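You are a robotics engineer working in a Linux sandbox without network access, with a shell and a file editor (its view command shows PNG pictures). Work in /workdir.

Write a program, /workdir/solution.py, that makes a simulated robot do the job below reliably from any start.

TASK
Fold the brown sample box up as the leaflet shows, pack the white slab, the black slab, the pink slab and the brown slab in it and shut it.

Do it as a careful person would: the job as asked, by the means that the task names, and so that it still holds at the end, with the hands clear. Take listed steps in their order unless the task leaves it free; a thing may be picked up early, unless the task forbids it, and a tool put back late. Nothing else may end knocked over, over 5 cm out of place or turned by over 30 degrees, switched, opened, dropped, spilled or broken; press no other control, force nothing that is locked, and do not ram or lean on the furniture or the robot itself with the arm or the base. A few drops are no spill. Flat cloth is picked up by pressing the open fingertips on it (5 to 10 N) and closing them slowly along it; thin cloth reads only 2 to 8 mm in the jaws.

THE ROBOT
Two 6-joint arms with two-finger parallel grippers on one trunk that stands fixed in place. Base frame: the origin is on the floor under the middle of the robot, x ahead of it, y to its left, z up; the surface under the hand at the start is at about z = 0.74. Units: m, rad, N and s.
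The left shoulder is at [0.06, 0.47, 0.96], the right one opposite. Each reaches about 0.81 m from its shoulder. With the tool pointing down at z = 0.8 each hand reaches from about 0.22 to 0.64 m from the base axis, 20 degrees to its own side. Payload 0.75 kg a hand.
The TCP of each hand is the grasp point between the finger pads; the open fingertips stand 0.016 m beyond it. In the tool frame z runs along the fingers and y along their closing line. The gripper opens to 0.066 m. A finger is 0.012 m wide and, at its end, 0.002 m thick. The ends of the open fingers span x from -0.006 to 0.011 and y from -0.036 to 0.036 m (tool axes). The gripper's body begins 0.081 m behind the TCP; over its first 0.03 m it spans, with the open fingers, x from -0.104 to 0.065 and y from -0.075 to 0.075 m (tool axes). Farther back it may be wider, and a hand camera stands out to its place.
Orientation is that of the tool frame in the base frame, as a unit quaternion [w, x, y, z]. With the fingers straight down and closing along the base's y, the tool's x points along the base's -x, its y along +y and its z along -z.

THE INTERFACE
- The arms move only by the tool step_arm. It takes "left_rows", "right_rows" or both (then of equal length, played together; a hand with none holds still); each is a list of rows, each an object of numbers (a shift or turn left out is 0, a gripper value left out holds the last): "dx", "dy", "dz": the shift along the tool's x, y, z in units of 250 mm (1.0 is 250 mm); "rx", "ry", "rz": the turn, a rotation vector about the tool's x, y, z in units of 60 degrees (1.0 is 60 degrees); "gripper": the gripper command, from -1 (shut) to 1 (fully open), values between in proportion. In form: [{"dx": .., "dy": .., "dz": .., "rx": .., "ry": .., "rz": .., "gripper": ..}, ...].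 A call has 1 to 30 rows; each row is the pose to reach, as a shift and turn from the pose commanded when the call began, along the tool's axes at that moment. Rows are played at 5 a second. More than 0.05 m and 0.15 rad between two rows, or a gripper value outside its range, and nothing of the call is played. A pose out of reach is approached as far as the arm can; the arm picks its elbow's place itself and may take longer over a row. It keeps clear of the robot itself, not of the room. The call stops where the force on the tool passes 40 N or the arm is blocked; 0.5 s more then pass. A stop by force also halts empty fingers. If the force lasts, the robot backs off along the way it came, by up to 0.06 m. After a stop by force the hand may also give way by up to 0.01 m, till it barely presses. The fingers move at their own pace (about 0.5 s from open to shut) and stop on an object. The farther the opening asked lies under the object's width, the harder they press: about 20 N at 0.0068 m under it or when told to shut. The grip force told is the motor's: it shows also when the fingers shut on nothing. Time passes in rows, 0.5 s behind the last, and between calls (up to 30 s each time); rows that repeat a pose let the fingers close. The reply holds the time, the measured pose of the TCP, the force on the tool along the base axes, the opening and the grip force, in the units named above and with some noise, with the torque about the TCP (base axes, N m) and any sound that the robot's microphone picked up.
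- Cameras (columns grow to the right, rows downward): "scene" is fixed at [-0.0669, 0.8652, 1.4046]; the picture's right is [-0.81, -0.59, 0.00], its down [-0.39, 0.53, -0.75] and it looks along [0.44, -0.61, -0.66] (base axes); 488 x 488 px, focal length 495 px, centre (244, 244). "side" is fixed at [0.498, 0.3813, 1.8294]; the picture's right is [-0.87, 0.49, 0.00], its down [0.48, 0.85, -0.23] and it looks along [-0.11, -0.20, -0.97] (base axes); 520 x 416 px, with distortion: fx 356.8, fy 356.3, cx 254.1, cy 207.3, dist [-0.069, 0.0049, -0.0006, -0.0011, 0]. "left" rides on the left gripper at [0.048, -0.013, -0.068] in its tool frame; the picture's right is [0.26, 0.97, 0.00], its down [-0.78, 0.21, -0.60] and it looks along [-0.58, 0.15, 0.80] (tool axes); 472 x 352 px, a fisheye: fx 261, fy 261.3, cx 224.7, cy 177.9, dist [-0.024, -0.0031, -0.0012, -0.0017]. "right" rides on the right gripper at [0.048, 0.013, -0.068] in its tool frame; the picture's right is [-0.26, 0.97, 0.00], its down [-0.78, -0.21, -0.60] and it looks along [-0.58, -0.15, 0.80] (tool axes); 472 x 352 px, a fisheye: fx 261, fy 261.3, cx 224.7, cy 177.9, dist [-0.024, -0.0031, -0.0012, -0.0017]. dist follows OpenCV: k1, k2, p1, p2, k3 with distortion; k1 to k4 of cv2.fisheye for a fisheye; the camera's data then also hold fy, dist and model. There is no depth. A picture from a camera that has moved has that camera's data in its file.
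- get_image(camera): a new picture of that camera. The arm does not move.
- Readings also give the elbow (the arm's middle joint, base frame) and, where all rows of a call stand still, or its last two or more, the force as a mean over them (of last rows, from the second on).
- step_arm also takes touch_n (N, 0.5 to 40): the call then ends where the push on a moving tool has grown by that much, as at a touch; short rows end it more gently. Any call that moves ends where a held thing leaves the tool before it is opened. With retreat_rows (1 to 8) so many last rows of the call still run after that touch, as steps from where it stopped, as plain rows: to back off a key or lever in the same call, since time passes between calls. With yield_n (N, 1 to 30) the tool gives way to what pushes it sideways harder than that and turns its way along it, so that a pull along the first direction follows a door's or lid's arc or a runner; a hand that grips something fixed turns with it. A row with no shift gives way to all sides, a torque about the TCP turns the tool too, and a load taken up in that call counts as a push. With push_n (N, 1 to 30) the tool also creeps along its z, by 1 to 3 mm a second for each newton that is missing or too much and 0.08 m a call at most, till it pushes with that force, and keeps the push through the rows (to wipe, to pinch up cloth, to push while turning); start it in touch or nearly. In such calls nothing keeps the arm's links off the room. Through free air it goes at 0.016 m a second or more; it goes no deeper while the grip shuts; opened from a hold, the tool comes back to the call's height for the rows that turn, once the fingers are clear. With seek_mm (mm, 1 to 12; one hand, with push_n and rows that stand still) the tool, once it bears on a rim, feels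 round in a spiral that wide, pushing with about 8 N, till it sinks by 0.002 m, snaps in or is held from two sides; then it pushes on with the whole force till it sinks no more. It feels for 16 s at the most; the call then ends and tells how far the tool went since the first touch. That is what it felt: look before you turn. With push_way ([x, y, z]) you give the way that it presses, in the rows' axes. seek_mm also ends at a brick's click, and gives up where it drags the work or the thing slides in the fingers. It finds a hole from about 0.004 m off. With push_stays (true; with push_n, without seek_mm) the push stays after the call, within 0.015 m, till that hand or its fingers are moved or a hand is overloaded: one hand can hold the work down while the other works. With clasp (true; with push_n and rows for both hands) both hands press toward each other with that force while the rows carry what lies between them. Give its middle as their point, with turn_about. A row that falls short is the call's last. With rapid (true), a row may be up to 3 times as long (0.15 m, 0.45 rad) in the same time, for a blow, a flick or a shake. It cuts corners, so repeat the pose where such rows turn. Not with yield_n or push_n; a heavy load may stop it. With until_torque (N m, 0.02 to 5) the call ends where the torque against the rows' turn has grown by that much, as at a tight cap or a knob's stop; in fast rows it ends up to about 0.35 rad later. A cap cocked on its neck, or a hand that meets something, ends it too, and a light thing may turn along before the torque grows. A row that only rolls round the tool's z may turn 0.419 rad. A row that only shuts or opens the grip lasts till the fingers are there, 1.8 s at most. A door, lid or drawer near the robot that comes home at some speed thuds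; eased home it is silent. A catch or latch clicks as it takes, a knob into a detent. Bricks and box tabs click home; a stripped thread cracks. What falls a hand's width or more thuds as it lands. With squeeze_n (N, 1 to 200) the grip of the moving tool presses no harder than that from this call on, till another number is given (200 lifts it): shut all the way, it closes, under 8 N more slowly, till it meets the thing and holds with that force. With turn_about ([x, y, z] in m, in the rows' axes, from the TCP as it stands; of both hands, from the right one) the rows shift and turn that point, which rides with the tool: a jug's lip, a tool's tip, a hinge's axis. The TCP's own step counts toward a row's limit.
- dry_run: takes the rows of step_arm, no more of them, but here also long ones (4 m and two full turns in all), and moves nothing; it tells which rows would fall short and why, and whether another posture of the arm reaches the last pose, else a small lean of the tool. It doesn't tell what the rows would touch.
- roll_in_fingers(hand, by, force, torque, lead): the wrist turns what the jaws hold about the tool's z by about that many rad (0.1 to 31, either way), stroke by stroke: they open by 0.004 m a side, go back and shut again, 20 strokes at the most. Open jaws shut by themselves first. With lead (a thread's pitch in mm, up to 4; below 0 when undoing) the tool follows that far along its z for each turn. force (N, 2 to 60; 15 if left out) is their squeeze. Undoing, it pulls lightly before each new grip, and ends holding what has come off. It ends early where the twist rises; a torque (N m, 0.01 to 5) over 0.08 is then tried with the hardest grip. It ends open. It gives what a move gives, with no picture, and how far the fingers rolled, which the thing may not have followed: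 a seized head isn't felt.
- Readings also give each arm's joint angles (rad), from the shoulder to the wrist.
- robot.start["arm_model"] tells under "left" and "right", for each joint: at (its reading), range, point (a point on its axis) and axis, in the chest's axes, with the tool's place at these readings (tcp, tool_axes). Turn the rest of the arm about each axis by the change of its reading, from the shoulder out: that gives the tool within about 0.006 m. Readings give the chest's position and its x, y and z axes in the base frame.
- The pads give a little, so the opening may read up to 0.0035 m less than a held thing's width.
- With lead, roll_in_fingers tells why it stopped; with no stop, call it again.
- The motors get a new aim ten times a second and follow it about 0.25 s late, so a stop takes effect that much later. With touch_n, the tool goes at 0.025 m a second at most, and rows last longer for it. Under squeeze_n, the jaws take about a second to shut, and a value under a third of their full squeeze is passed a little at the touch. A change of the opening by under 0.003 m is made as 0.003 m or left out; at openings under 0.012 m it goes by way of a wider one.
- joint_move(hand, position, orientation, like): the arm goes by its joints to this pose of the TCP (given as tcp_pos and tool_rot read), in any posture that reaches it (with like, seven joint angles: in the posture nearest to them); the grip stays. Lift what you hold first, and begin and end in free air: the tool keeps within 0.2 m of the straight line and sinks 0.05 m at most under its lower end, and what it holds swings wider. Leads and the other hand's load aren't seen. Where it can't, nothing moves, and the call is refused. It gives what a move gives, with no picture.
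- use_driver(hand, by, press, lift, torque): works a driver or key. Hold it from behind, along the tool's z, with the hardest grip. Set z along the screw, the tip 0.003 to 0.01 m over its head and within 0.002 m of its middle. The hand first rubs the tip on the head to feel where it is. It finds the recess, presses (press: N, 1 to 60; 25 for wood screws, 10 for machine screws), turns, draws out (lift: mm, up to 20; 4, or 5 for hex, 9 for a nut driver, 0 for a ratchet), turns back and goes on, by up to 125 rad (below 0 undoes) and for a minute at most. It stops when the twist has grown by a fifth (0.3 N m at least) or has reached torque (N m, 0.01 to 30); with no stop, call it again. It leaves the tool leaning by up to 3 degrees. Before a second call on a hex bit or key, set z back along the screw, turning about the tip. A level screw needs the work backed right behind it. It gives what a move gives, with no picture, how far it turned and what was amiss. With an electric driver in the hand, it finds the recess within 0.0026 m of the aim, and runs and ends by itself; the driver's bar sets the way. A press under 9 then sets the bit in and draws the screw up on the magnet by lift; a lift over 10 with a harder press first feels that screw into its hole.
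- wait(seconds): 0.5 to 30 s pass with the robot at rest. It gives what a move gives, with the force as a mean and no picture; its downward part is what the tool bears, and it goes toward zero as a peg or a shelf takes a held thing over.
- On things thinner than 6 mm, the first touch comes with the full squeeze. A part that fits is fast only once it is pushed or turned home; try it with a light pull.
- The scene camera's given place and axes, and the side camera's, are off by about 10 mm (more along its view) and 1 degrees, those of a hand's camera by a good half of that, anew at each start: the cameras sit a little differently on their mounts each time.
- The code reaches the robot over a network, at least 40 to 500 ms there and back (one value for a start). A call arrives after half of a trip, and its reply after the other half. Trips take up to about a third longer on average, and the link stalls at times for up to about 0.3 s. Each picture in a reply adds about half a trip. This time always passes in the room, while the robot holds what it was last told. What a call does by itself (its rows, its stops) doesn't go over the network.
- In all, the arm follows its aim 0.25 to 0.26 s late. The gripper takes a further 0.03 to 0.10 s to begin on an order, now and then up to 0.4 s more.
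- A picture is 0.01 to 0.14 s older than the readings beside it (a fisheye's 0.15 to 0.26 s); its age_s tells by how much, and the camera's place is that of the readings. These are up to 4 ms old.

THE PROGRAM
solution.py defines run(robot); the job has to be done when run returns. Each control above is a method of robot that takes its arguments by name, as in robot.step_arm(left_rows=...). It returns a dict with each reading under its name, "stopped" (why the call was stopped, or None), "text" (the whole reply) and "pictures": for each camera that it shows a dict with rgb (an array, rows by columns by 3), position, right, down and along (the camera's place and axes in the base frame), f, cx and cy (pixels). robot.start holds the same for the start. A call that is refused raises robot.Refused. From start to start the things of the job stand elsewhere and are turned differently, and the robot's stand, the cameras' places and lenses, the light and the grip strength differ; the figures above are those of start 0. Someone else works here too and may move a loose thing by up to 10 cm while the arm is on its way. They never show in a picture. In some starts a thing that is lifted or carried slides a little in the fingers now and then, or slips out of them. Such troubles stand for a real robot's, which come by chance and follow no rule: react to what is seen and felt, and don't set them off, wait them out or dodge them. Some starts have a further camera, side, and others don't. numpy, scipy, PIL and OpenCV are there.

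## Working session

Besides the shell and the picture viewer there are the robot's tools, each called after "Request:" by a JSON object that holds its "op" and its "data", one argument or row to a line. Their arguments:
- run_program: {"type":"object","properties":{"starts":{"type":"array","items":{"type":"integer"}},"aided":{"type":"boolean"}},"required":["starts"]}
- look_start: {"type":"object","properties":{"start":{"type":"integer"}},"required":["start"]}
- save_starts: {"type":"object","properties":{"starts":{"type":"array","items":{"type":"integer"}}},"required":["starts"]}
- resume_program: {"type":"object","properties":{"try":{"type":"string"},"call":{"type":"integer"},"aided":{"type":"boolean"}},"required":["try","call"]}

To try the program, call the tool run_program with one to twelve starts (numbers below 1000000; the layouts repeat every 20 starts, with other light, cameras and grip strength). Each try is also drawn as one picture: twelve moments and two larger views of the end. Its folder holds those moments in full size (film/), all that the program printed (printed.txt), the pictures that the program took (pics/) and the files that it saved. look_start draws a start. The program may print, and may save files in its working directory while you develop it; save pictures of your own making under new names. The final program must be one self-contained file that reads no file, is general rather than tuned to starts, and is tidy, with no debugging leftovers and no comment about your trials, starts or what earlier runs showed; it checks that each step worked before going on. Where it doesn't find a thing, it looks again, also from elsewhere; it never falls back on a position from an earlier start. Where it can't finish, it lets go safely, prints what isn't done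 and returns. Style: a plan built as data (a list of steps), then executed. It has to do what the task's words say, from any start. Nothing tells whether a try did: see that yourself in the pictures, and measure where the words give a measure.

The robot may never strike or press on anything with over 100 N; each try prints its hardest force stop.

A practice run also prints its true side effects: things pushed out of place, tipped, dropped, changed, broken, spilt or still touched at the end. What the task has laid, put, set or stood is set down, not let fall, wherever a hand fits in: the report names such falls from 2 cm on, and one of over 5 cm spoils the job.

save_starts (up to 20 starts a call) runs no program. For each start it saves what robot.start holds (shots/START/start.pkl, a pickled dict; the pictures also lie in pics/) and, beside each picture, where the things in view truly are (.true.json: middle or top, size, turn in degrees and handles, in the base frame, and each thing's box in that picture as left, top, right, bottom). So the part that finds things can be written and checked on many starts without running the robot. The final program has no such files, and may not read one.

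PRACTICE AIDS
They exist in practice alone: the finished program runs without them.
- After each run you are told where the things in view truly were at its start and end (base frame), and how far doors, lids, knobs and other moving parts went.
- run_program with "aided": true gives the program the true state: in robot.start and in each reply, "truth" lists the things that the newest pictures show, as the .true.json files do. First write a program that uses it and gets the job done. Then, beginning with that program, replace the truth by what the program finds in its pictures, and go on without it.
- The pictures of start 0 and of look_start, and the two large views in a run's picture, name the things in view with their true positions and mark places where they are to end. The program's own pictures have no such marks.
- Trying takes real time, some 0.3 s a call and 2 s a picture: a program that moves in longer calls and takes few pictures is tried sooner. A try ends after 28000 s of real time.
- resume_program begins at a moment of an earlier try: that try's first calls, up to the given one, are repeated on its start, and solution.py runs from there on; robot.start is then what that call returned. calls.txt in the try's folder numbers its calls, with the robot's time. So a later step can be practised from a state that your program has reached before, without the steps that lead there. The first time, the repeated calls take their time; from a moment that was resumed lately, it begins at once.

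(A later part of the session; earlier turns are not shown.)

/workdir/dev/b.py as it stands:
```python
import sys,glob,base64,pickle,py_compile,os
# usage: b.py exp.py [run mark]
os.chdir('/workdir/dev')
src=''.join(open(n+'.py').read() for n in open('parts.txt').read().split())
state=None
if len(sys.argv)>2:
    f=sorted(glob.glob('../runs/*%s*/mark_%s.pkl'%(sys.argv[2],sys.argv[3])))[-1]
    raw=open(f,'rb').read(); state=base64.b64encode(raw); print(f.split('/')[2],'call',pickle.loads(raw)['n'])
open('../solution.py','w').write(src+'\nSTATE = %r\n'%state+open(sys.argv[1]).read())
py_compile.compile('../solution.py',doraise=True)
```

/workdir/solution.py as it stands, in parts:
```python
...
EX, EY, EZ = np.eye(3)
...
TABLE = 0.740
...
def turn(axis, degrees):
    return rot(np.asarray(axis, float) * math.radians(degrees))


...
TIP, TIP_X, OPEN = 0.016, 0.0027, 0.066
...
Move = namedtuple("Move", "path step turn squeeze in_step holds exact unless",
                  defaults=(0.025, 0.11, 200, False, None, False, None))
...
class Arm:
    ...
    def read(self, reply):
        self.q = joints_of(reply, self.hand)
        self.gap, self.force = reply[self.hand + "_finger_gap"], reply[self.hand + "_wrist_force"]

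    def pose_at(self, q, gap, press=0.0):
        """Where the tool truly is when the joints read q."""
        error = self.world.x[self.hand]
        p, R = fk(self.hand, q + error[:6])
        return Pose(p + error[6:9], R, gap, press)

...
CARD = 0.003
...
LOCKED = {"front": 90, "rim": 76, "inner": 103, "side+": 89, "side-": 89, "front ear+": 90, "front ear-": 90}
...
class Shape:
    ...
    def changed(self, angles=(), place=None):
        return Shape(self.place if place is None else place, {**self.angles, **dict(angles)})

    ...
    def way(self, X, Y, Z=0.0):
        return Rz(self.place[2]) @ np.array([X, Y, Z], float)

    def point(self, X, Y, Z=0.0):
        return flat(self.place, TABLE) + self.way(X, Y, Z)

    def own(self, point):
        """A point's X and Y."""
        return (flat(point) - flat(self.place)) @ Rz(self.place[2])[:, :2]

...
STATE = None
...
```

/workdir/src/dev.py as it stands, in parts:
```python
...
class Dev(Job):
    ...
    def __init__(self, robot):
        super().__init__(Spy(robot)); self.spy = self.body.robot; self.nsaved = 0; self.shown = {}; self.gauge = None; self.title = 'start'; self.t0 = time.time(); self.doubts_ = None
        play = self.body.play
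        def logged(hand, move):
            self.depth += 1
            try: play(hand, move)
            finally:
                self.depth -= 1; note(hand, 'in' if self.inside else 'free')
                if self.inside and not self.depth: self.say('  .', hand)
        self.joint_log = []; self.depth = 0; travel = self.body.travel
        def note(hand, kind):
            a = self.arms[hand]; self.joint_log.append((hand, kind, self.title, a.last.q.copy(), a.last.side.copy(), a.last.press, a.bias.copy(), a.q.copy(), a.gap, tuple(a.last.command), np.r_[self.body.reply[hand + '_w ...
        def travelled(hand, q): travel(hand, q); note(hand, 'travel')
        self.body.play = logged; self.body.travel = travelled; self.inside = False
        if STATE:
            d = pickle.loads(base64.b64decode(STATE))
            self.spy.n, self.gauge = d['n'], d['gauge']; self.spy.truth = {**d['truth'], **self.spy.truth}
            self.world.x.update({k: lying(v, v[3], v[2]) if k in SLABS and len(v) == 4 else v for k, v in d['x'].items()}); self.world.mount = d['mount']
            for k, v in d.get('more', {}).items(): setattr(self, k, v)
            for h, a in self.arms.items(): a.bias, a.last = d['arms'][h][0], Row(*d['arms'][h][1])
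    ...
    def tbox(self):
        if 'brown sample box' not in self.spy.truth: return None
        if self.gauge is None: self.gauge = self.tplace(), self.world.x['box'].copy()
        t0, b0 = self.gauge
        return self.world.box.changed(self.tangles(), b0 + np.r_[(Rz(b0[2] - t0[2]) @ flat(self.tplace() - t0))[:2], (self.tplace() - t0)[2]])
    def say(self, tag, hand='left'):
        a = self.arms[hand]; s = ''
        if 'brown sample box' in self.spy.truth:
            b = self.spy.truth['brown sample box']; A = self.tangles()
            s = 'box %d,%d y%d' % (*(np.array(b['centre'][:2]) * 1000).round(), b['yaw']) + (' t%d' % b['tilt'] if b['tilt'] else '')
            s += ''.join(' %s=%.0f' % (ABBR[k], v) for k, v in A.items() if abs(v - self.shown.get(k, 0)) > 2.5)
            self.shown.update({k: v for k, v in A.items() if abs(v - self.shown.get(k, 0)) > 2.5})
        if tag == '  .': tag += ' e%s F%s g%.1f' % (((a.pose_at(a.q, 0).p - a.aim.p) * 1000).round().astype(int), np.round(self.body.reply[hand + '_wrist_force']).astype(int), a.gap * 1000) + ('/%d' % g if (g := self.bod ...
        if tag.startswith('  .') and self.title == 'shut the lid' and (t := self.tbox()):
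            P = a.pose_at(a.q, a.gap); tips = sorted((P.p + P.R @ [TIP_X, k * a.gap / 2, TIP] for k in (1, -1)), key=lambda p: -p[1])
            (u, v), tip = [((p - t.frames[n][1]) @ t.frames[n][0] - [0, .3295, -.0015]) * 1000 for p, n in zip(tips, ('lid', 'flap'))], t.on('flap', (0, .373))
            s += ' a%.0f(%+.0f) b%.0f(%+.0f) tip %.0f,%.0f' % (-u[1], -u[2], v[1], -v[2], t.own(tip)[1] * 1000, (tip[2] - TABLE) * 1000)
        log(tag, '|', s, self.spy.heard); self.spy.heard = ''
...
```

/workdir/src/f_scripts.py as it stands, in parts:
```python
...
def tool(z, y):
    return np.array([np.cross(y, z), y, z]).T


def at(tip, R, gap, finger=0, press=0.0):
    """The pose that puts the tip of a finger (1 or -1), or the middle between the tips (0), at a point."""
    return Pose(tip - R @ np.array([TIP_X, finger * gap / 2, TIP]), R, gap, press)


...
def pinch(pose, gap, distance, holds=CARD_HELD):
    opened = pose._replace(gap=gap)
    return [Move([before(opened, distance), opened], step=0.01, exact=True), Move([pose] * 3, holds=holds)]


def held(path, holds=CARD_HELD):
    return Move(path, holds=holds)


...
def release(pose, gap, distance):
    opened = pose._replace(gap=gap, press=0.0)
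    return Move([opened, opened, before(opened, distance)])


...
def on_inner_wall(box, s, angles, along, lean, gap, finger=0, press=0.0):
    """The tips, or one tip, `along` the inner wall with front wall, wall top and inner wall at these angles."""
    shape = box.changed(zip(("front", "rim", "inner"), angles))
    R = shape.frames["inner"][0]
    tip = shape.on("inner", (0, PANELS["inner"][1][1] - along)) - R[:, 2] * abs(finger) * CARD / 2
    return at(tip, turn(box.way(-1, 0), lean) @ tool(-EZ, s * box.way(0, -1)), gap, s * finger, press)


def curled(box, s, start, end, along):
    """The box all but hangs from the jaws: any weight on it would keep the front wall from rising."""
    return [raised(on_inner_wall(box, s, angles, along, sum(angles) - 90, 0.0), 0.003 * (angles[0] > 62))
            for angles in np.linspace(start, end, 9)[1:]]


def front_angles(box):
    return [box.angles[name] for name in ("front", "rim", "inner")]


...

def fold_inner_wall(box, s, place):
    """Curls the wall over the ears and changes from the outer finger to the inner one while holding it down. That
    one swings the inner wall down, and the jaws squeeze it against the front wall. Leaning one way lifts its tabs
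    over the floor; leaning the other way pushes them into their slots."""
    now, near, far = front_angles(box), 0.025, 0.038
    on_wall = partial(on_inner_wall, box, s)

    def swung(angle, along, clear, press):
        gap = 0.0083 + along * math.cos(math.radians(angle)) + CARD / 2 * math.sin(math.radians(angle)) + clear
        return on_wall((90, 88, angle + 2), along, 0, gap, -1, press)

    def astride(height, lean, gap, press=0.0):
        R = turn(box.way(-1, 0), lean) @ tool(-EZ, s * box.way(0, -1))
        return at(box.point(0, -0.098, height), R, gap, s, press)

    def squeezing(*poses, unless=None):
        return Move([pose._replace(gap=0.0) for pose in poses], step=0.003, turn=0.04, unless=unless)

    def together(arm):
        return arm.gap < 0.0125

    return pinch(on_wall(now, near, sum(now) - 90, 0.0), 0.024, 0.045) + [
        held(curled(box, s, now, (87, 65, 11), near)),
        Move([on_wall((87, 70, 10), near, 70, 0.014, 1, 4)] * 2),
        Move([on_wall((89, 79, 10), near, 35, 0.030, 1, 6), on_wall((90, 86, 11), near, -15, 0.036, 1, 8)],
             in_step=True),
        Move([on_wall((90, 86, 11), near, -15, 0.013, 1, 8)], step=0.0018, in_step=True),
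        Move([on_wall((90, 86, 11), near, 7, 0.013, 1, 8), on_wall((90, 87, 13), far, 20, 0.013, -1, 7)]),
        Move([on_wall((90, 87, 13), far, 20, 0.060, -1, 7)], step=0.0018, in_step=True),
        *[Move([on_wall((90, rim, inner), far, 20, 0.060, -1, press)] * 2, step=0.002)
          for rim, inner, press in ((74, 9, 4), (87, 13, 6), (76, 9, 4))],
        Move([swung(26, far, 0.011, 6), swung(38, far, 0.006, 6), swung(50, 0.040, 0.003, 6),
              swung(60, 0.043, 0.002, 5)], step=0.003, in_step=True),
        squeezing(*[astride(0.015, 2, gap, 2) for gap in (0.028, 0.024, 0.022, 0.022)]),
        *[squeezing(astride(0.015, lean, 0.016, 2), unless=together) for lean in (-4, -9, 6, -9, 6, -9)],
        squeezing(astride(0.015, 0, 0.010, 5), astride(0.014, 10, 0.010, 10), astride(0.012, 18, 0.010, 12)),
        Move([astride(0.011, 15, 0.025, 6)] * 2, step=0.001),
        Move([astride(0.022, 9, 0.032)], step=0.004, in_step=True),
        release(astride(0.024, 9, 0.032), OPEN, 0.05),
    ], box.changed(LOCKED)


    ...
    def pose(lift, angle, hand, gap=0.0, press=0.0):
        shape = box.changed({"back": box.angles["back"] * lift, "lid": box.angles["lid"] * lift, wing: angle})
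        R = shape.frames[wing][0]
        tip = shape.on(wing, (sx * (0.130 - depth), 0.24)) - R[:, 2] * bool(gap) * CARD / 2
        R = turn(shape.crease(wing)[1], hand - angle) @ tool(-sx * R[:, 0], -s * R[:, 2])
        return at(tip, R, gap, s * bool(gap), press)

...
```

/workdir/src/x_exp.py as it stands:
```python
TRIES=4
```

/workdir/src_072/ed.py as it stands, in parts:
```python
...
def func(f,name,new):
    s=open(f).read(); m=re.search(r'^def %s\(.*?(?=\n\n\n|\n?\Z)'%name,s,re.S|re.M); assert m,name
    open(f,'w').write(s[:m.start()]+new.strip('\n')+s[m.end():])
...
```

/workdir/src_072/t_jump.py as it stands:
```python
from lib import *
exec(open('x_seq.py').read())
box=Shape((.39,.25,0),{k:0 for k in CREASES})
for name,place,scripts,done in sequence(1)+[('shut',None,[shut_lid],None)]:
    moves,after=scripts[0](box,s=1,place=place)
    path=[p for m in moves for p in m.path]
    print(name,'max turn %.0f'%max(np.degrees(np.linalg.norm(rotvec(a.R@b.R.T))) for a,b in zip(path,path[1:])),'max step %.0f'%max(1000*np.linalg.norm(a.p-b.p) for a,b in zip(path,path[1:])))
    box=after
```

```bash
cd /workdir/runs; cat ../src/b.py; for s in 10 1 3 9 12 6 17; do echo "=== $s"; awk 'index($0,"== fold the inner wall down"){p=1;c++} index($0,"survey")&&p{c++} p&&c<2' 074_start$s/log.txt | uniq | sed -n '1p;4,15p' | sed 's/ y-[0-9]//; s/box [0-9]*,//' | cut -c1-110; done
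```

```text
import sys,glob,base64,pickle,py_compile,os
# usage: b.py exp.py [run mark]   |   b.py final
os.chdir('/workdir/src')
src=''.join(open(f).read() for f in sorted(glob.glob('[a-z]_*.py')) if not f.startswith(('t_','x_')))
if sys.argv[1]!='final':
    state=None
    if len(sys.argv)>2:
        f=sorted(glob.glob('../runs/*%s*/mark_%s.pkl'%(sys.argv[2],sys.argv[3])))[-1]
        raw=open(f,'rb').read(); state=base64.b64encode(raw); print(f.split('/')[2],'call',pickle.loads(raw)['n'])
    src+='\nSTATE = %r\n'%state+open('dev.py').read()+open(sys.argv[1]).read()
open('../solution.py','w').write(src)
py_compile.compile('../solution.py',doraise=True)
=== 10
== fold the inner wall down (mark 425, 1046 s)
  . e[1 0 2] F[-5  5  3] g1.9/30 | 363 
  . e[1 2 1] F[-10  -2   7] g1.9/30 | 356 t1 S+=81 FE-=110 FE+=104 F=92 R=54 I=14 
  . e[2 3 0] F[-6  1  9] g15.2/3 | 358 S-=81 R=62 
  . e[2 0 0] F[-6  8 12] g36.3 | 357 S-=89 S+=88 R=76 I=20 
  . e[ 0  2 -1] F[-7  9  8] g12.6 | 359 FE+=99 R=81 
  . e[ 1  2 -2] F[ 3 -2  8] g12.6 | 359 FE-=106 R=84 I=16 
  . e[ 0  3 -3] F[-2  3 -6] g59.9 | 359 FE-=98 FE+=90 F=88 R=88 
  . e[1 1 0] F[-2  0 -8] g59.9 | 359 S-=86 FE-=90 F=84 R=78 I=13 
  . e[ 1  3 -2] F[0 2 7] g59.9 | 359 S-=89 FE-=93 F=86 R=86 I=18 
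  . e[ 1  1 -1] F[-4  1 -8] g59.9 | 359 FE-=89 F=83 R=80 I=13 
  . e[-2  1 -3] F[-4  4  6] g31.8 | 407 S-=76 S+=81 FE-=82 FE+=83 F=26 R=53 I=7 
  . e[3 1 2] F[-3  5 15] g20.0/30 | 407 F=31 R=61 
=== 1
== fold the inner wall down (mark 356, 854 s)
  . e[ 1 -1  0] F[-6  7  2] g1.8/33 | 361 
  . e[1 0 0] F[-8 -1  8] g1.8/33 | 353 S-=77 S+=79 FE-=113 FE+=109 F=94 R=50 I=17 
  . e[0 1 0] F[-6 -1 10] g15.4/4 | 354 S-=80 R=56 
  . e[ 2 -4  4] F[-11   8  21] g35.2 | 354 S-=84 S+=84 FE+=113 R=59 I=31 
  . e[ 2 -1  3] F[-10   9  21] g11.5 | 357 
  . e[ 2 -1  3] F[-1 -1 22] g11.7 | 357 R=53 I=45 
  . e[3 3 2] F[-7  5  2] g60.5 | 361 S-=87 S+=87 
  . e[ 1  3 -3] F[-1  2 -8] g60.5 | 361 S-=83 FE-=100 FE+=93 F=90 I=38 
  . e[ 1  2 -2] F[ 6 -1 10] g60.0 | 361 S-=86 FE+=97 I=53 
  . e[-1  3 -4] F[-2  1 -8] g60.5 | 361 S+=84 FE-=94 FE+=93 I=42 
  STOP@373 stopped in row 21 (left hand): the held thing left the tool; the commanded pose is now the measured
  . e[ 0  0 -3] F[-1  1  7] g32.7 | 358 S+=86 FE-=89 FE+=89 I=98 
=== 3
== fold the inner wall down (mark 405, 953 s)
  . e[ 0  1 -1] F[ 2 -3  0] g1.9/23 | 356 
  . e[-2 -1 -1] F[-8 -2  8] g2.1/24 | 349 S+=80 FE-=111 FE+=107 F=93 R=53 I=15 
  . e[-2  1 -1] F[-4  2 10] g16.3/5 | 350 S-=81 R=61 
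  . e[-1 -3  3] F[-14   8  23] g34.2 | 350 S-=85 S+=84 R=57 I=36 
  . e[ 0 -1  2] F[-10   9  22] g11.4 | 353 
  . e[ 0 -1  2] F[ 3 -2 16] g11.8 | 353 FE+=105 R=54 I=47 
  . e[ 0  4 -1] F[-3  3  0] g60.5 | 357 S-=88 FE+=101 F=90 
  . e[-1  2 -5] F[-2  1 -7] g60.3 | 357 S-=83 FE-=95 FE+=92 F=88 I=42 
  . e[-1  2 -5] F[ 6 -1 10] g60.2 | 357 FE+=94 I=58 
  . e[-1  2 -4] F[ 0  0 -6] g60.3 | 357 FE-=91 FE+=90 I=46 
  . e[-3  2 -4] F[-4  4  7] g33.6 | 354 R=46 I=102 
  . e[-1  2 -4] F[-8  5  2] g20.6/18 | 357 t4 S-=87 R=51 I=114 B=-3 
=== 9
== fold the inner wall down (mark 350, 965 s)
  . e[-1  0  0] F[-1  0  4] g2.0/21 | 353 
  . e[0 0 1] F[-8 -1  8] g2.2/21 | 345 FE-=111 FE+=106 F=93 R=51 I=16 
  . e[0 1 0] F[-3  1  9] g16.4/4 | 347 S-=80 S+=82 R=60 
  . e[ 0 -3  4] F[-11   8  20] g34.8 | 347 S-=85 S+=85 I=31 
  . e[1 0 3] F[-7  6 20] g11.0 | 350 
  . e[1 1 2] F[ 2 -2 16] g11.8 | 349 S-=88 I=43 
  . e[ 0  3 -1] F[-5  4  0] g60.4 | 352 FE+=96 
  . e[-2  0 -3] F[ 3 -1 -6] g60.2 | 352 S-=83 FE-=96 FE+=91 F=87 R=58 I=36 
  . e[ 0  2 -2] F[ 4 -2 10] g60.2 | 352 S-=86 FE-=100 FE+=95 F=91 I=51 
  . e[-2  2 -3] F[ 0  0 -8] g60.2 | 353 S-=83 FE-=91 FE+=90 F=86 I=40 
  STOP@365 stopped in row 21 (left hand): the held thing left the tool; the commanded pose is now the measured
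  . e[-2  0 -3] F[-7  4  6] g32.9 | 349 S-=87 I=93 
=== 12
== fold the inner wall down (mark 377, 975 s)
  . e[ 0  1 -1] F[ 8 -8  0] g1.9/24 | 350 
  . e[-3 -1 -1] F[-8 -1 10] g1.9/25 | 345 S-=78 FE-=111 FE+=106 F=93 R=55 I=14 
  . e[-2  1 -2] F[0 2 6] g16.1/5 | 347 S-=81 S+=83 R=62 
  . e[-3 -4  3] F[-16   8  26] g34.4 | 347 S-=86 I=32 
  . e[-2  0  2] F[-7  8 21] g11.8 | 350 S+=86 
  . e[-1  0 -1] F[ 3 -3 15] g12.1 | 350 S-=89 FE+=103 R=57 I=48 
  . e[-4  4 -5] F[ 0  2 -5] g59.8 | 353 S-=86 FE-=96 FE+=95 R=63 
  . e[-3  1 -6] F[-2  0 -8] g59.8 | 353 FE-=89 FE+=89 F=85 R=58 I=41 
  . e[-3  1 -4] F[ 1 -1  8] g59.8 | 352 FE-=93 FE+=93 F=89 I=53 
  . e[-3  2 -5] F[-1  1 -7] g59.8 | 352 I=42 
  STOP@395 stopped in row 21 (left hand): the held thing left the tool; the commanded pose is now the measured
  . e[-4  0 -6] F[-1  0  5] g32.9 | 349 FE-=89 FE+=89 I=92 
=== 6
== fold the inner wall down (mark 420, 947 s)
  . e[ 0  2 -1] F[ 6 -4  0] g1.8/32 | 346 I=1 
  . e[-2  0  1] F[-8 -1  7] g2.0/33 | 340 t1 S-=77 S+=80 FE-=112 FE+=107 F=93 R=53 I=14 
  . e[-1  1  1] F[-5 -1  8] g15.0/3 | 344 FE-=109 FE+=104 R=58 
  . e[ 0 -2  4] F[-10   7  17] g34.3 | 344 S-=86 S+=85 R=63 I=30 
  . e[0 3 2] F[-10  11  18] g12.0 | 349 
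  . e[1 2 0] F[ 4 -1 16] g13.0 | 349 S-=88 R=59 I=43 
  . e[-1  5 -2] F[-4  2 -2] g59.7 | 349 FE-=101 FE+=95 F=90 R=65 I=40 
  . e[ 0  3 -3] F[-2  1 -7] g59.7 | 349 S-=83 FE-=93 FE+=91 F=87 R=58 I=34 
  . e[-1  3 -2] F[ 4 -1  8] g59.7 | 349 I=47 
  . e[-2  2 -3] F[ 0  0 -6] g59.7 | 349 I=37 
  . e[-2  3 -3] F[-6  4  6] g33.3 | 347 S-=88 S+=88 FE-=89 R=80 I=70 
  . e[-1  3 -2] F[-5  4  3] g8.5/14 | 354 F=90 R=72 I=109 
=== 17
== fold the inner wall down (mark 377, 937 s)
  . e[0 0 0] F[ 1 -3  6] g1.9/27 | 356 
  . e[-2  0  0] F[-7 -2  8] g1.9/28 | 349 t1 S+=80 FE-=111 FE+=106 F=93 R=54 I=14 
  . e[-1  1  0] F[-3  2  8] g15.5/4 | 352 S-=80 R=60 
  . e[ 0 -3  3] F[-9  6 19] g34.8 | 352 S-=86 S+=85 R=64 I=29 
  . e[0 1 2] F[-11  10  19] g11.5 | 356 FE+=103 
  . e[0 1 0] F[ 4 -1 14] g11.8 | 356 S-=89 I=42 
  . e[-2  4 -3] F[-2  2 -6] g59.9 | 358 FE-=100 FE+=92 F=89 R=68 
  . e[-2  2 -3] F[ 0  0 -8] g59.9 | 357 S-=84 FE-=91 FE+=89 F=85 R=62 I=34 
  . e[-2  2 -4] F[ 2 -1  8] g59.9 | 357 I=47 
  . e[-3  2 -4] F[-2  1 -8] g59.9 | 357 I=37 
  . e[-3  2 -3] F[-4  4  8] g32.6 | 355 S-=90 S+=90 F=89 R=93 I=57 
  . e[-2  3 -2] F[-5  6 10] g22.6/27 | 358 I=68 
```

```bash
cd /workdir/src
cat > b.py <<'E'
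import sys,glob,base64,pickle,py_compile,os
# usage: b.py exp.py [run mark]...   |   b.py final
os.chdir('/workdir/src')
src=''.join(open(f).read() for f in sorted(glob.glob('[a-z]_*.py')) if not f.startswith(('t_','x_')))
if sys.argv[1]!='final':
    states=[]
    for run,mark in zip(sys.argv[2::2],sys.argv[3::2]):
        f=sorted(glob.glob('../runs/%s/mark_%s.pkl'%(run,mark)))[-1]
        states.append(base64.b64encode(open(f,'rb').read()))
    src+='\nSTATE = %r\n'%states+open('dev.py').read()+open(sys.argv[1]).read()
open('../solution.py','w').write(src)
py_compile.compile('../solution.py',doraise=True)
E
cat > mk.sh <<'E'
#!/bin/bash
# mk.sh 'python body' [run mark]...
cd /workdir/src
echo "$1" > x_exp.py; shift
python3 b.py x_exp.py "$@"
E
/workdir/e.sh <<'E'
sub('dev.py', "            d = pickle.loads(base64.b64decode(STATE))\n",
"""            ds = [pickle.loads(base64.b64decode(s)) for s in STATE]; c = lambda t: np.array(t.get('brown sample box', {'centre': [0, 0, 0]})['centre'])
            d = min(ds, key=lambda d: sum(np.abs(d['arms'][h][1][0] - a.q).sum() for h, a in self.arms.items()) + 100 * np.abs(c(d['truth']) - c(self.spy.truth)).sum())
""")
sub('dev.py', "if abs(v - self.shown.get(k, 0)) > 2.5)\n            self.shown.update({k: v for k, v in A.items() if abs(v - self.shown.get(k, 0)) > 2.5})",
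 "if abs(v - self.shown.get(k, 0)) > (1.2 if k == 'front' else 2.5))\n            self.shown.update({k: v for k, v in A.items() if abs(v - self.shown.get(k, 0)) > (1.2 if k == 'front' else 2.5)})")
sub('dev.py', "        if tag.startswith('  .') and self.title == 'shut the lid'", """        if tag.startswith('  .') and self.title == 'fold the inner wall down' and (t := self.tbox()):
            P = a.pose_at(a.q, a.gap); tips = sorted((P.p + P.R @ [TIP_X, k * a.gap / 2, TIP] for k in (1, -1)), key=lambda p: p[1] - p[2] * .1)
            s += ' tips ' + ' '.join('%.0f,%.0f' % (t.own(p)[1] * 1000 + 96.5, (p[2] - TABLE) * 1000) for p in tips)
        if tag.startswith('  .') and self.title == 'shut the lid'""")
func('f_scripts.py','fold_inner_wall','''def fold_inner_wall(box, s, place):
    """Curls the wall over the ears, which draws the box a little toward it, and changes from the outer finger to the
    inner one while holding the wall down. The front wall must not lean inward meanwhile: it would wedge the sides.
    The inner finger swings the inner wall down, and the jaws squeeze it against the front wall. Leaning one way
    lifts its tabs over the floor; leaning the other way pushes them into their slots."""
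    now, near, far = front_angles(box), 0.025, 0.038
    drawn = box.changed(place=[*box.point(0, -0.007)[:2], box.place[2]])
    on_wall = partial(on_inner_wall, drawn, s)

    def swung(angle, along, clear, press):
        gap = 0.0083 + along * math.cos(math.radians(angle)) + CARD / 2 * math.sin(math.radians(angle)) + clear
        return on_wall((89, 88, angle + 3), along, 0, gap, -1, press)

    def astride(height, lean, gap, press=0.0):
        R = turn(box.way(-1, 0), lean) @ tool(-EZ, s * box.way(0, -1))
        return at(drawn.point(0, -0.098, height), R, gap, s, press)

    def squeezing(*poses, unless=None):
        return Move([pose._replace(gap=0.0) for pose in poses], step=0.003, turn=0.04, unless=unless)

    def together(arm):
        return arm.gap < 0.0125

    return pinch(on_inner_wall(box, s, now, near, sum(now) - 90, 0.0), 0.024, 0.045) + [
        held(curled(box, s, now, (87, 65, 11), near)),
        Move([on_wall((88, 64, 13), near, 70, 0.014, 1, 4)] * 2),
        Move([on_wall((87, 79, 12), near, 35, 0.030, 1, 6), on_wall((87, 86, 13), near, -15, 0.036, 1, 8)],
             in_step=True),
        Move([on_wall((87, 86, 13), near, -15, 0.013, 1, 8)], step=0.0018, in_step=True),
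        Move([on_wall((87, 86, 13), near, 7, 0.013, 1, 8), on_wall((87, 88, 14), far, 20, 0.013, -1, 7)]),
        Move([on_wall((87, 88, 14), far, 20, OPEN, -1, 7)], step=0.0018, in_step=True),
        Move([on_wall((88, 88, 20), far, 0, OPEN, -1, 7)], step=0.003),
        Move([swung(26, far, 0.011, 6), swung(38, far, 0.006, 6)], step=0.003, in_step=True),
        Move([swung(50, 0.040, 0.003, 6), swung(60, 0.043, 0.002, 5)], step=0.003, in_step=True),
        squeezing(*[astride(0.015, 2, gap, 2) for gap in (0.028, 0.024, 0.022, 0.022)]),
        *[squeezing(astride(0.015, lean, 0.016, 2), unless=together) for lean in (-4, -9, 6, -9, 6, -9)],
        squeezing(astride(0.015, 0, 0.010, 5), astride(0.014, 10, 0.010, 10), astride(0.012, 18, 0.010, 12)),
        Move([astride(0.011, 15, 0.025, 6)] * 2, step=0.001),
        Move([astride(0.022, 9, 0.032)], step=0.004, in_step=True),
        release(astride(0.024, 9, 0.032), OPEN, 0.05),
    ], drawn.changed(LOCKED)
''')
E
for s in 1 3 9 12 10 8 15 14 6; do echo $s $(grep -E "== (fold the wall top|fold the inner|lift the near side|lift the far side)" ../runs/074_start$s/log.txt | sed 's/== //; s/, [0-9]* s)//; s/(mark//' | tr '\n' ';'); done
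./mk.sh "UNTIL='fold the inner wall down'; FROM='lock'; TRIES=1" 074_start8 349 074_start15 460 074_start10 425 074_start3 405; python3 t_jump.py | tail -5
```

```text
1 lift the far side 21;lift the near side 92;fold the wall top over 334;fold the inner wall down 356;fold the inner wall down 390;fold the inner wall down 423;fold the inner wall down 467;
3 lift the far side 21;lift the far side 44;lift the near side 118;fold the wall top over 383;fold the inner wall down 405;fold the inner wall down 439;fold the inner wall down 460;fold the inner wall down 508;
9 lift the far side 21;lift the near side 124;fold the wall top over 330;fold the inner wall down 350;fold the inner wall down 382;fold the inner wall down 414;fold the inner wall down 468;
12 lift the far side 21;lift the near side 93;fold the wall top over 355;fold the inner wall down 377;fold the inner wall down 416;fold the inner wall down 477;fold the inner wall down 501;
10 lift the far side 21;lift the far side 73;lift the far side 96;lift the near side 162;fold the wall top over 403;fold the inner wall down 425;fold the inner wall down 465;fold the inner wall down 525;fold the inner wall down 579;
8 lift the far side 21;lift the near side 91;fold the wall top over 330;fold the inner wall down 349;fold the inner wall down 384;fold the inner wall down 421;fold the inner wall down 474;
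15 lift the far side 21;lift the far side 44;lift the far side 96;lift the near side 163;fold the wall top over 441;fold the inner wall down 460;fold the inner wall down 492;fold the inner wall down 527;fold the inner wall down 574;
14 lift the far side 21;lift the near side 120;lift the near side 143;lift the near side 166;lift the near side 189;
6 lift the far side 21;lift the near side 90;lift the near side 113;lift the near side 136;lift the near side 159;fold the wall top over 398;fold the inner wall down 420;
lw-1 max turn 5 max step 40
flap max turn 5 max step 120
wing-1 max turn 26 max step 44
wing+1 max turn 26 max step 44
shut max turn 21 max step 190
```

Request:
{"op": "resume_program", "data": {
  "try": "074_start8",
  "call": 349,
  "aided": true
}}

```text
start 8: the program ran to its end; ended at 806 s after 31 calls; force stops 0; side effects: none; picture: runs/075_start8/film.png
truly, at the start (base frame, m): brown sample box middle [0.35, 0.343, 0.741], turned 21.0 degrees; white slab middle [0.51, -0.096, 0.759], turned 80.0 degrees; brown sample box inside top [0.349, 0.345, 0.743], turned 21.0 degrees; black slab middle [0.529, -0.008, 0.759], turned 75.0 degrees; pink slab middle [0.408, -0.074, 0.759], turned 77.0 degrees; brown slab middle [0.427, 0.014, 0.759], turned 82.0 degrees; brown sample box front wall middle [0.395, 0.229, 0.741], turned to -0.0 degrees (shut 90.0, open 0.0); brown sample box wall top middle [0.405, 0.202, 0.741], turned to -0.0 degrees (shut 90.0, open 0.0); brown sample box inner wall middle [0.415, 0.176, 0.741], turned to 0.0 degrees (shut 90.0, open 0.0); brown sample box left front ear middle [0.286, 0.186, 0.741], turned to -0.0 degrees (shut 90.0, open 0.0); brown sample box left side middle [0.241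, 0.3, 0.741], turned to 0.0 degrees (shut 90.0, open 0.0); brown sample box right front ear middle [0.504, 0.272, 0.741], turned to -0.0 degrees (shut 90.0, open 0.0); brown sample box right side middle [0.459, 0.386, 0.741], turned to 0.0 degrees (shut 90.0, open 0.0); sample job board middle [0.469, -0.041, 0.744], turned 78.0 degrees; brown sample box back wall middle [0.306, 0.457, 0.741], turned to -0.0 degrees (shut 90.0, open 0.0); brown sample box left back ear middle [0.197, 0.414, 0.741], turned to 0.0 degrees (shut 90.0, open 0.0)
truly, at the end (base frame, m): brown sample box middle [0.357, 0.353, 0.742], turned -1.0 degrees; white slab middle [0.51, -0.096, 0.759], turned 80.0 degrees; brown sample box inside top [0.357, 0.355, 0.743], turned -1.0 degrees; black slab middle [0.529, -0.008, 0.759], turned 75.0 degrees; pink slab middle [0.408, -0.074, 0.759], turned 77.0 degrees; brown slab middle [0.427, 0.014, 0.759], turned 82.0 degrees; brown sample box wall top middle [0.356, 0.26, 0.793], turned to 79.7 degrees (shut 90.0, open 0.0); brown sample box right front ear middle [0.418, 0.259, 0.768], turned to 89.6 degrees (shut 90.0, open 0.0); brown sample box inner wall middle [0.356, 0.264, 0.769], turned to 99.4 degrees (shut 90.0, open 0.0); brown sample box front wall middle [0.356, 0.257, 0.767], turned to 89.5 degrees (shut 90.0, open 0.0); brown sample box right side middle [0.449, 0.352, 0.767], turned to 88.8 degrees (shut 90.0, open 0.0); brown sample box left front ear middle [0.293, 0.261, 0.768], turned to 89.6 degrees (shut 90.0, open 0.0); brown sample box left side middle [0.265, 0.355, 0.767], turned to 88.8 degrees (shut 90.0, open 0.0); brown sample box right back ear middle [0.423, 0.451, 0.768], turned to 79.9 degrees (shut 90.0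, open 0.0); brown sample box left back ear middle [0.296, 0.449, 0.768], turned to 87.4 degrees (shut 90.0, open 0.0); box leaflet middle [0.699, 0.341, 0.873], turned -96.0 degrees
truly, parts that move: brown sample box front wall turns from 90 (shut) to 0 (open) degrees: -0 at the start, -0 to 99.9 on the way, 89.5 at the end; brown sample box wall top turns from 90 (shut) to 0 (open) degrees: -0 at the start, -0 to 94.5 on the way, 79.7 at the end; brown sample box inner wall turns from 90 (shut) to 0 (open) degrees: 0 at the start, 0 to 109.1 on the way, 99.4 at the end; brown sample box left front ear turns from 90 (shut) to 0 (open) degrees: -0 at the start, -1.3 to 159.8 on the way, 89.6 at the end; brown sample box left side turns from 90 (shut) to 0 (open) degrees: 0 at the start, 0 to 91.7 on the way, 88.8 at the end; brown sample box right front ear turns from 90 (shut) to 0 (open) degrees: -0 at the start, -3.8 to 159.8 on the way, 89.6 at the end; brown sample box right side turns from 90 (shut) to 0 (open) degrees: 0 at the start, 0 to 124.4 on the way, 88.8 at the end; brown sample box back wall turns from 90 (shut) to 0 (open) degrees: -0 at the start, -2.6 to 0.8 on the way, -0 at the end
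DONE 380 calls 86 s
```

Request:
{"op": "resume_program", "data": {
  "try": "074_start15",
  "call": 460,
  "aided": true
}}

```text
start 15: the program ran to its end; ended at 833 s after 31 calls; force stops 0; side effects: none; picture: runs/076_start15/film.png
truly, at the start (base frame, m): brown sample box middle [0.339, 0.214, 0.741], turned 31.0 degrees; white slab middle [0.448, -0.189, 0.759], turned -6.0 degrees; brown sample box inside top [0.338, 0.215, 0.743], turned 31.0 degrees; black slab middle [0.537, -0.202, 0.759], turned -11.0 degrees; pink slab middle [0.463, -0.085, 0.759], turned -9.0 degrees; brown slab middle [0.552, -0.098, 0.759], turned -4.0 degrees; brown sample box front wall middle [0.403, 0.11, 0.741], turned to -0.0 degrees (shut 90.0, open 0.0); brown sample box left side middle [0.239, 0.153, 0.741], turned to 0.0 degrees (shut 90.0, open 0.0); brown sample box left front ear middle [0.303, 0.049, 0.741], turned to -0.0 degrees (shut 90.0, open 0.0); brown sample box wall top middle [0.418, 0.085, 0.741], turned to -0.0 degrees (shut 90.0, open 0.0); brown sample box inner wall middle [0.433, 0.061, 0.741], turned to 0.0 degrees (shut 90.0, open 0.0); sample job board middle [0.5, -0.144, 0.744], turned -8.0 degrees; brown sample box right side middle [0.439, 0.275, 0.741], turned to -0.0 degrees (shut 90.0, open 0.0); brown sample box right front ear middle [0.503, 0.17, 0.741], turned to -0.0 degrees (shut 90.0, open 0.0); brown sample box back wall middle [0.276, 0.318, 0.741], turned to -0.0 degrees (shut 90.0, open 0.0); brown sample box left back ear middle [0.176, 0.257, 0.741], turned to 0.0 degrees (shut 90.0, open 0.0)
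truly, at the end (base frame, m): brown sample box middle [0.354, 0.351, 0.742], turned -4.0 degrees; white slab middle [0.448, -0.189, 0.759], turned -6.0 degrees; brown sample box inside top [0.354, 0.353, 0.743], turned -4.0 degrees; black slab middle [0.537, -0.202, 0.759], turned -11.0 degrees; pink slab middle [0.463, -0.085, 0.759], turned -9.0 degrees; brown slab middle [0.552, -0.098, 0.759], turned -4.0 degrees; brown sample box wall top middle [0.348, 0.258, 0.793], turned to 81.5 degrees (shut 90.0, open 0.0); brown sample box right front ear middle [0.41, 0.254, 0.768], turned to 89.6 degrees (shut 90.0, open 0.0); brown sample box inner wall middle [0.348, 0.262, 0.768], turned to 97.6 degrees (shut 90.0, open 0.0); brown sample box front wall middle [0.347, 0.255, 0.767], turned to 89.5 degrees (shut 90.0, open 0.0); brown sample box right side middle [0.446, 0.345, 0.767], turned to 88.9 degrees (shut 90.0, open 0.0); brown sample box left front ear middle [0.285, 0.262, 0.768], turned to 89.6 degrees (shut 90.0, open 0.0); brown sample box left side middle [0.262, 0.358, 0.767], turned to 88.9 degrees (shut 90.0, open 0.0); brown sample box right back ear middle [0.425, 0.445, 0.768], turned to 79.7 degrees (shut 90.0, open 0.0); brown sample box left back ear middle [0.298, 0.451, 0.768], turned to 85.3 degrees (shut 90.0, open 0.0); brown sample box back wall middle [0.363, 0.473, 0.741], turned to -0.0 degrees (shut 90.0, open 0.0)
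truly, parts that move: brown sample box front wall turns from 90 (shut) to 0 (open) degrees: -0 at the start, -0.1 to 100.6 on the way, 89.5 at the end; brown sample box left side turns from 90 (shut) to 0 (open) degrees: 0 at the start, 0 to 91.6 on the way, 88.9 at the end; brown sample box left front ear turns from 90 (shut) to 0 (open) degrees: -0 at the start, -2.1 to 159.8 on the way, 89.6 at the end; brown sample box wall top turns from 90 (shut) to 0 (open) degrees: -0 at the start, -0 to 93.1 on the way, 81.5 at the end; brown sample box inner wall turns from 90 (shut) to 0 (open) degrees: 0 at the start, 0 to 106.8 on the way, 97.6 at the end; brown sample box right side turns from 90 (shut) to 0 (open) degrees: -0 at the start, -0 to 124.3 on the way, 88.9 at the end; brown sample box right front ear turns from 90 (shut) to 0 (open) degrees: -0 at the start, -3.1 to 158.5 on the way, 89.6 at the end; brown sample box back wall turns from 90 (shut) to 0 (open) degrees: -0 at the start, -3.6 to 1.1 on the way, -0 at the end
DONE 491 calls 79 s
```

Request:
{"op": "resume_program", "data": {
  "try": "074_start10",
  "call": 425,
  "aided": true
}}

```text
start 10: the program ran to its end; ended at 877 s after 34 calls; force stops 0; side effects: none; picture: runs/077_start10/film.png
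truly, at the start (base frame, m): brown sample box middle [0.408, 0.19, 0.741], turned -11.0 degrees; white slab middle [0.507, -0.178, 0.759], turned 114.0 degrees; brown sample box inside top [0.408, 0.192, 0.743], turned -11.0 degrees; black slab middle [0.473, -0.094, 0.759], turned 109.0 degrees; pink slab middle [0.409, -0.217, 0.759], turned 111.0 degrees; brown slab middle [0.376, -0.134, 0.759], turned 116.0 degrees; brown sample box front wall middle [0.384, 0.07, 0.741], turned to -0.0 degrees (shut 90.0, open 0.0); brown sample box left front ear middle [0.269, 0.093, 0.741], turned to -0.0 degrees (shut 90.0, open 0.0); brown sample box wall top middle [0.378, 0.042, 0.741], turned to -0.0 degrees (shut 90.0, open 0.0); brown sample box left side middle [0.293, 0.213, 0.741], turned to 0.0 degrees (shut 90.0, open 0.0); brown sample box inner wall middle [0.373, 0.014, 0.741], turned to -0.0 degrees (shut 90.0, open 0.0); brown sample box right front ear middle [0.499, 0.047, 0.741], turned to -0.0 degrees (shut 90.0, open 0.0); brown sample box right side middle [0.523, 0.167, 0.741], turned to 0.0 degrees (shut 90.0, open 0.0); brown sample box back wall middle [0.432, 0.31, 0.741], turned to -0.0 degrees (shut 90.0, open 0.0); brown sample box left back ear middle [0.317, 0.333, 0.741], turned to 0.0 degrees (shut 90.0, open 0.0); sample job board middle [0.442, -0.156, 0.744], turned 112.0 degrees
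truly, at the end (base frame, m): brown sample box middle [0.372, 0.364, 0.742], turned -3.0 degrees; white slab middle [0.507, -0.178, 0.759], turned 114.0 degrees; brown sample box inside top [0.372, 0.365, 0.743], turned -3.0 degrees; black slab middle [0.473, -0.094, 0.759], turned 109.0 degrees; pink slab middle [0.409, -0.217, 0.759], turned 111.0 degrees; brown slab middle [0.376, -0.134, 0.759], turned 116.0 degrees; brown sample box wall top middle [0.368, 0.27, 0.793], turned to 81.3 degrees (shut 90.0, open 0.0); brown sample box right front ear middle [0.43, 0.267, 0.768], turned to 89.6 degrees (shut 90.0, open 0.0); brown sample box inner wall middle [0.368, 0.274, 0.768], turned to 97.8 degrees (shut 90.0, open 0.0); brown sample box front wall middle [0.367, 0.267, 0.767], turned to 89.5 degrees (shut 90.0, open 0.0); brown sample box right side middle [0.464, 0.359, 0.767], turned to 88.9 degrees (shut 90.0, open 0.0); brown sample box left front ear middle [0.305, 0.274, 0.768], turned to 89.6 degrees (shut 90.0, open 0.0); brown sample box left side middle [0.28, 0.368, 0.767], turned to 88.9 degrees (shut 90.0, open 0.0); brown sample box right back ear middle [0.441, 0.458, 0.768], turned to 81.2 degrees (shut 90.0, open 0.0); brown sample box left back ear middle [0.314, 0.461, 0.768], turned to 87.7 degrees (shut 90.0, open 0.0); brown sample box back wall middle [0.379, 0.486, 0.742], turned to -0.0 degrees (shut 90.0, open 0.0)
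truly, parts that move: brown sample box front wall turns from 90 (shut) to 0 (open) degrees: -0 at the start, -0 to 93.3 on the way, 89.5 at the end; brown sample box left front ear turns from 90 (shut) to 0 (open) degrees: -0 at the start, -2.4 to 158.9 on the way, 89.6 at the end; brown sample box wall top turns from 90 (shut) to 0 (open) degrees: -0 at the start, -0 to 96.8 on the way, 81.3 at the end; brown sample box left side turns from 90 (shut) to 0 (open) degrees: 0 at the start, 0 to 91.8 on the way, 88.9 at the end; brown sample box inner wall turns from 90 (shut) to 0 (open) degrees: -0 at the start, -0 to 108.7 on the way, 97.8 at the end; brown sample box right front ear turns from 90 (shut) to 0 (open) degrees: -0 at the start, -1.6 to 159.9 on the way, 89.6 at the end; brown sample box right side turns from 90 (shut) to 0 (open) degrees: 0 at the start, 0 to 124.3 on the way, 88.9 at the end; brown sample box back wall turns from 90 (shut) to 0 (open) degrees: -0 at the start, -2.6 to 0.8 on the way, -0 at the end
DONE 459 calls 103 s
```

```bash
cd /workdir/runs; for r in $(ls -d 0* | tail -3); do echo "=== $r"; uniq $r/log.txt | sed -n '4,30p' | sed 's/ y-[0-9]//; s/box [0-9]*,//' | cut -c1-130; done
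```

```text
=== 075_start8
  . e[ 0  1 -1] F[ 1 -1  6] g1.8/33 | 353 tips -40,71 -39,71 
  . e[-2  0 -2] F[-7 -2  7] g1.9/33 | 346 S-=77 S+=80 FE-=112 FE+=108 F=93 R=54 I=14 tips 32,65 33,63 
  . e[-1  1 -1] F[6 4 1] g14.9 | 347 FE-=109 FE+=104 F=92 R=57 I=12 tips 26,63 32,50 
  . e[0 0 0] F[-8  8 16] g34.9 | 347 S-=92 S+=90 FE+=102 F=89 R=88 tips 27,52 60,61 
  . e[0 4 0] F[-5  8 16] g12.2 | 351 tips 27,52 38,55 
  . e[0 2 1] F[ 2 -2 11] g13.0 | 351 FE-=105 FE+=96 F=86 R=92 tips 25,54 38,50 
  . e[1 4 0] F[-6  4  2] g65.9 | 353 tips -25,71 37,49 
  . e[1 3 2] F[-9  9 19] g65.9 | 353 FE-=101 FE+=93 R=87 I=22 tips -30,46 36,46 
  . e[-1  3 -4] F[ 3 -2  6] g45.4 | 348 S-=89 FE-=89 FE+=89 F=88 I=49 tips -9,26 37,27 
  . e[-4  5 -5] F[-7  8  7] g33.0 | 346 R=94 I=56 tips -1,11 32,12 
  . e[-1  2 -3] F[-7  6  4] g8.2/33 | 352 F=90 R=71 I=109 tips -1,12 8,12 
  . e[-1  2 -3] F[-7  6  4] g8.2/33 | 352 tips -1,12 8,12 
  . e[-2  0 -1] F[ 4 -6 22] g16.5/33 | 347 R=80 I=100 tips -8,12 8,7 heard: click, click
  . e[-2 -3 -1] F[-6 -2 12] g25.3 | 349 tips -9,10 15,4 
  . e[ 0  2 -2] F[ 2  1 -8] g32.0 | 353 tips -9,20 23,15 
  . e[ 0  1 -3] F[-2  0 -8] g65.9 | 353 tips -18,73 47,62 
  survey#2 q0.91 F90 R35 I105 d[1 2 0] R-44 I+6 | 353 
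end | 353 
=== 076_start15
  . e[0 0 0] F[-3  2  3] g1.7/32 | 351 tips -41,72 -39,72 
  . e[0 0 0] F[-8 -1  8] g1.9/32 | 342 t1 S-=77 S+=79 FE-=112 FE+=108 F=93 R=51 I=16 tips 35,67 36,65 
  . e[1 2 1] F[ 7  3 -2] g15.0/3 | 344 FE-=106 FE+=102 F=90 R=57 tips 30,65 35,51 
  . e[ 1  0 -1] F[-8  9 11] g35.5 | 344 S-=91 S+=90 FE+=99 F=87 R=87 tips 29,51 63,60 
  . e[ 0  1 -2] F[-7  8 10] g11.8 | 345 FE+=96 R=91 I=12 tips 29,51 40,54 
  . e[ 0  1 -2] F[ 4 -2  7] g12.2 | 346 FE-=101 tips 30,51 41,47 
  . e[-1  4 -3] F[-2  3 -4] g65.5 | 347 FE-=98 FE+=89 tips -19,68 42,46 
  . e[-1  3 -3] F[-10  10   9] g65.9 | 347 I=18 tips -24,41 42,41 
  . e[-1  0 -3] F[ 2 -1  8] g45.2 | 341 FE-=90 I=40 tips -6,28 40,28 
  . e[-2  2 -3] F[-5  4  7] g31.5 | 342 F=88 I=62 tips -0,13 31,14 
  . e[ 0  2 -1] F[-1  3 11] g20.7/29 | 345 R=88 I=76 tips -0,14 20,13 
  . e[ 0  0 -1] F[-8  6  3] g8.4/31 | 347 t2 S-=88 F=90 R=74 I=107 tips -1,14 8,14 
  . e[ 0  0 -1] F[-8  6  3] g8.4/31 | 347 t2 tips -1,14 8,14 
  . e[ 1 -2  2] F[ 0 -4 26] g16.1/33 | 345 R=82 I=99 tips -8,15 8,10 heard: click, click
  . e[-2 -3 -2] F[-3 -2 11] g25.3 | 347 tips -8,9 17,3 
  . e[1 1 0] F[ -1   1 -10] g33.1 | 351 tips -9,22 24,17 
  . e[ 0  0 -2] F[-2  0 -7] g65.9 | 351 tips -18,74 47,64 
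  survey#2 q0.91 F82 R64 I103 d[ 3  1 -1] F-8 R-18 I+6 | 351 
end | 351 
=== 077_start10
  . e[0 1 0] F[ 2 -2  0] g1.9/31 | 364 tips -41,71 -39,72 
  . e[-1  0 -1] F[-8 -2  8] g1.9/30 | 359 FE-=110 FE+=104 F=92 R=54 I=15 tips 31,66 32,64 
  . e[1 2 0] F[ 8  2 -2] g15.2/3 | 361 S-=79 FE-=103 FE+=97 F=87 R=61 tips 25,65 30,50 
  . e[ 0  2 -2] F[-6  8  9] g36.3 | 361 S-=92 S+=90 FE+=94 F=84 R=91 tips 26,51 61,60 
  . e[-2  4 -2] F[-8 12 11] g12.2 | 363 I=12 tips 26,50 38,53 
  . e[ 0  2 -1] F[ 3  0 13] g12.9 | 362 FE+=89 tips 26,52 38,48 
  . e[-2  4 -2] F[-4  3  0] g65.9 | 362 FE-=99 tips -22,69 40,47 
  . e[-2  4 -2] F[-10   9  11] g65.9 | 361 F=85 I=21 tips -25,41 41,42 
  . e[-2  3 -4] F[ 2 -2  8] g45.5 | 357 FE-=90 F=88 I=38 tips -7,27 39,27 
  . e[-3  2 -5] F[-6  4  6] g31.4 | 355 R=97 I=55 tips -1,12 30,12 
  . e[-2  3 -3] F[-9  8  6] g23.3/30 | 357 I=66 tips 0,12 23,12 
  . e[-2  2 -3] F[-4  4  3] g9.6/27 | 359 t1 S-=88 F=90 R=70 I=109 tips 1,12 10,13 
  . e[-2  2 -3] F[-4  4  3] g9.6/27 | 359 t1 tips 1,12 10,13 
  . e[-2  0  0] F[ 5 -6 23] g16.6/30 | 358 R=82 I=99 tips -7,13 9,8 heard: click, click
  . e[-3 -2 -2] F[-13   3  11] g25.5 | 360 tips -8,9 17,3 
  . e[ 0  1 -1] F[-3  2 -8] g31.8 | 364 tips -9,21 23,16 
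  . e[-1  1 -2] F[-3  1 -9] g65.9 | 364 tips -18,75 47,64 
  survey#2 q0.93 F97 R124 I61 d[-1  1  0] F+7 R+43 I-37 | 364 
end | 364 
```

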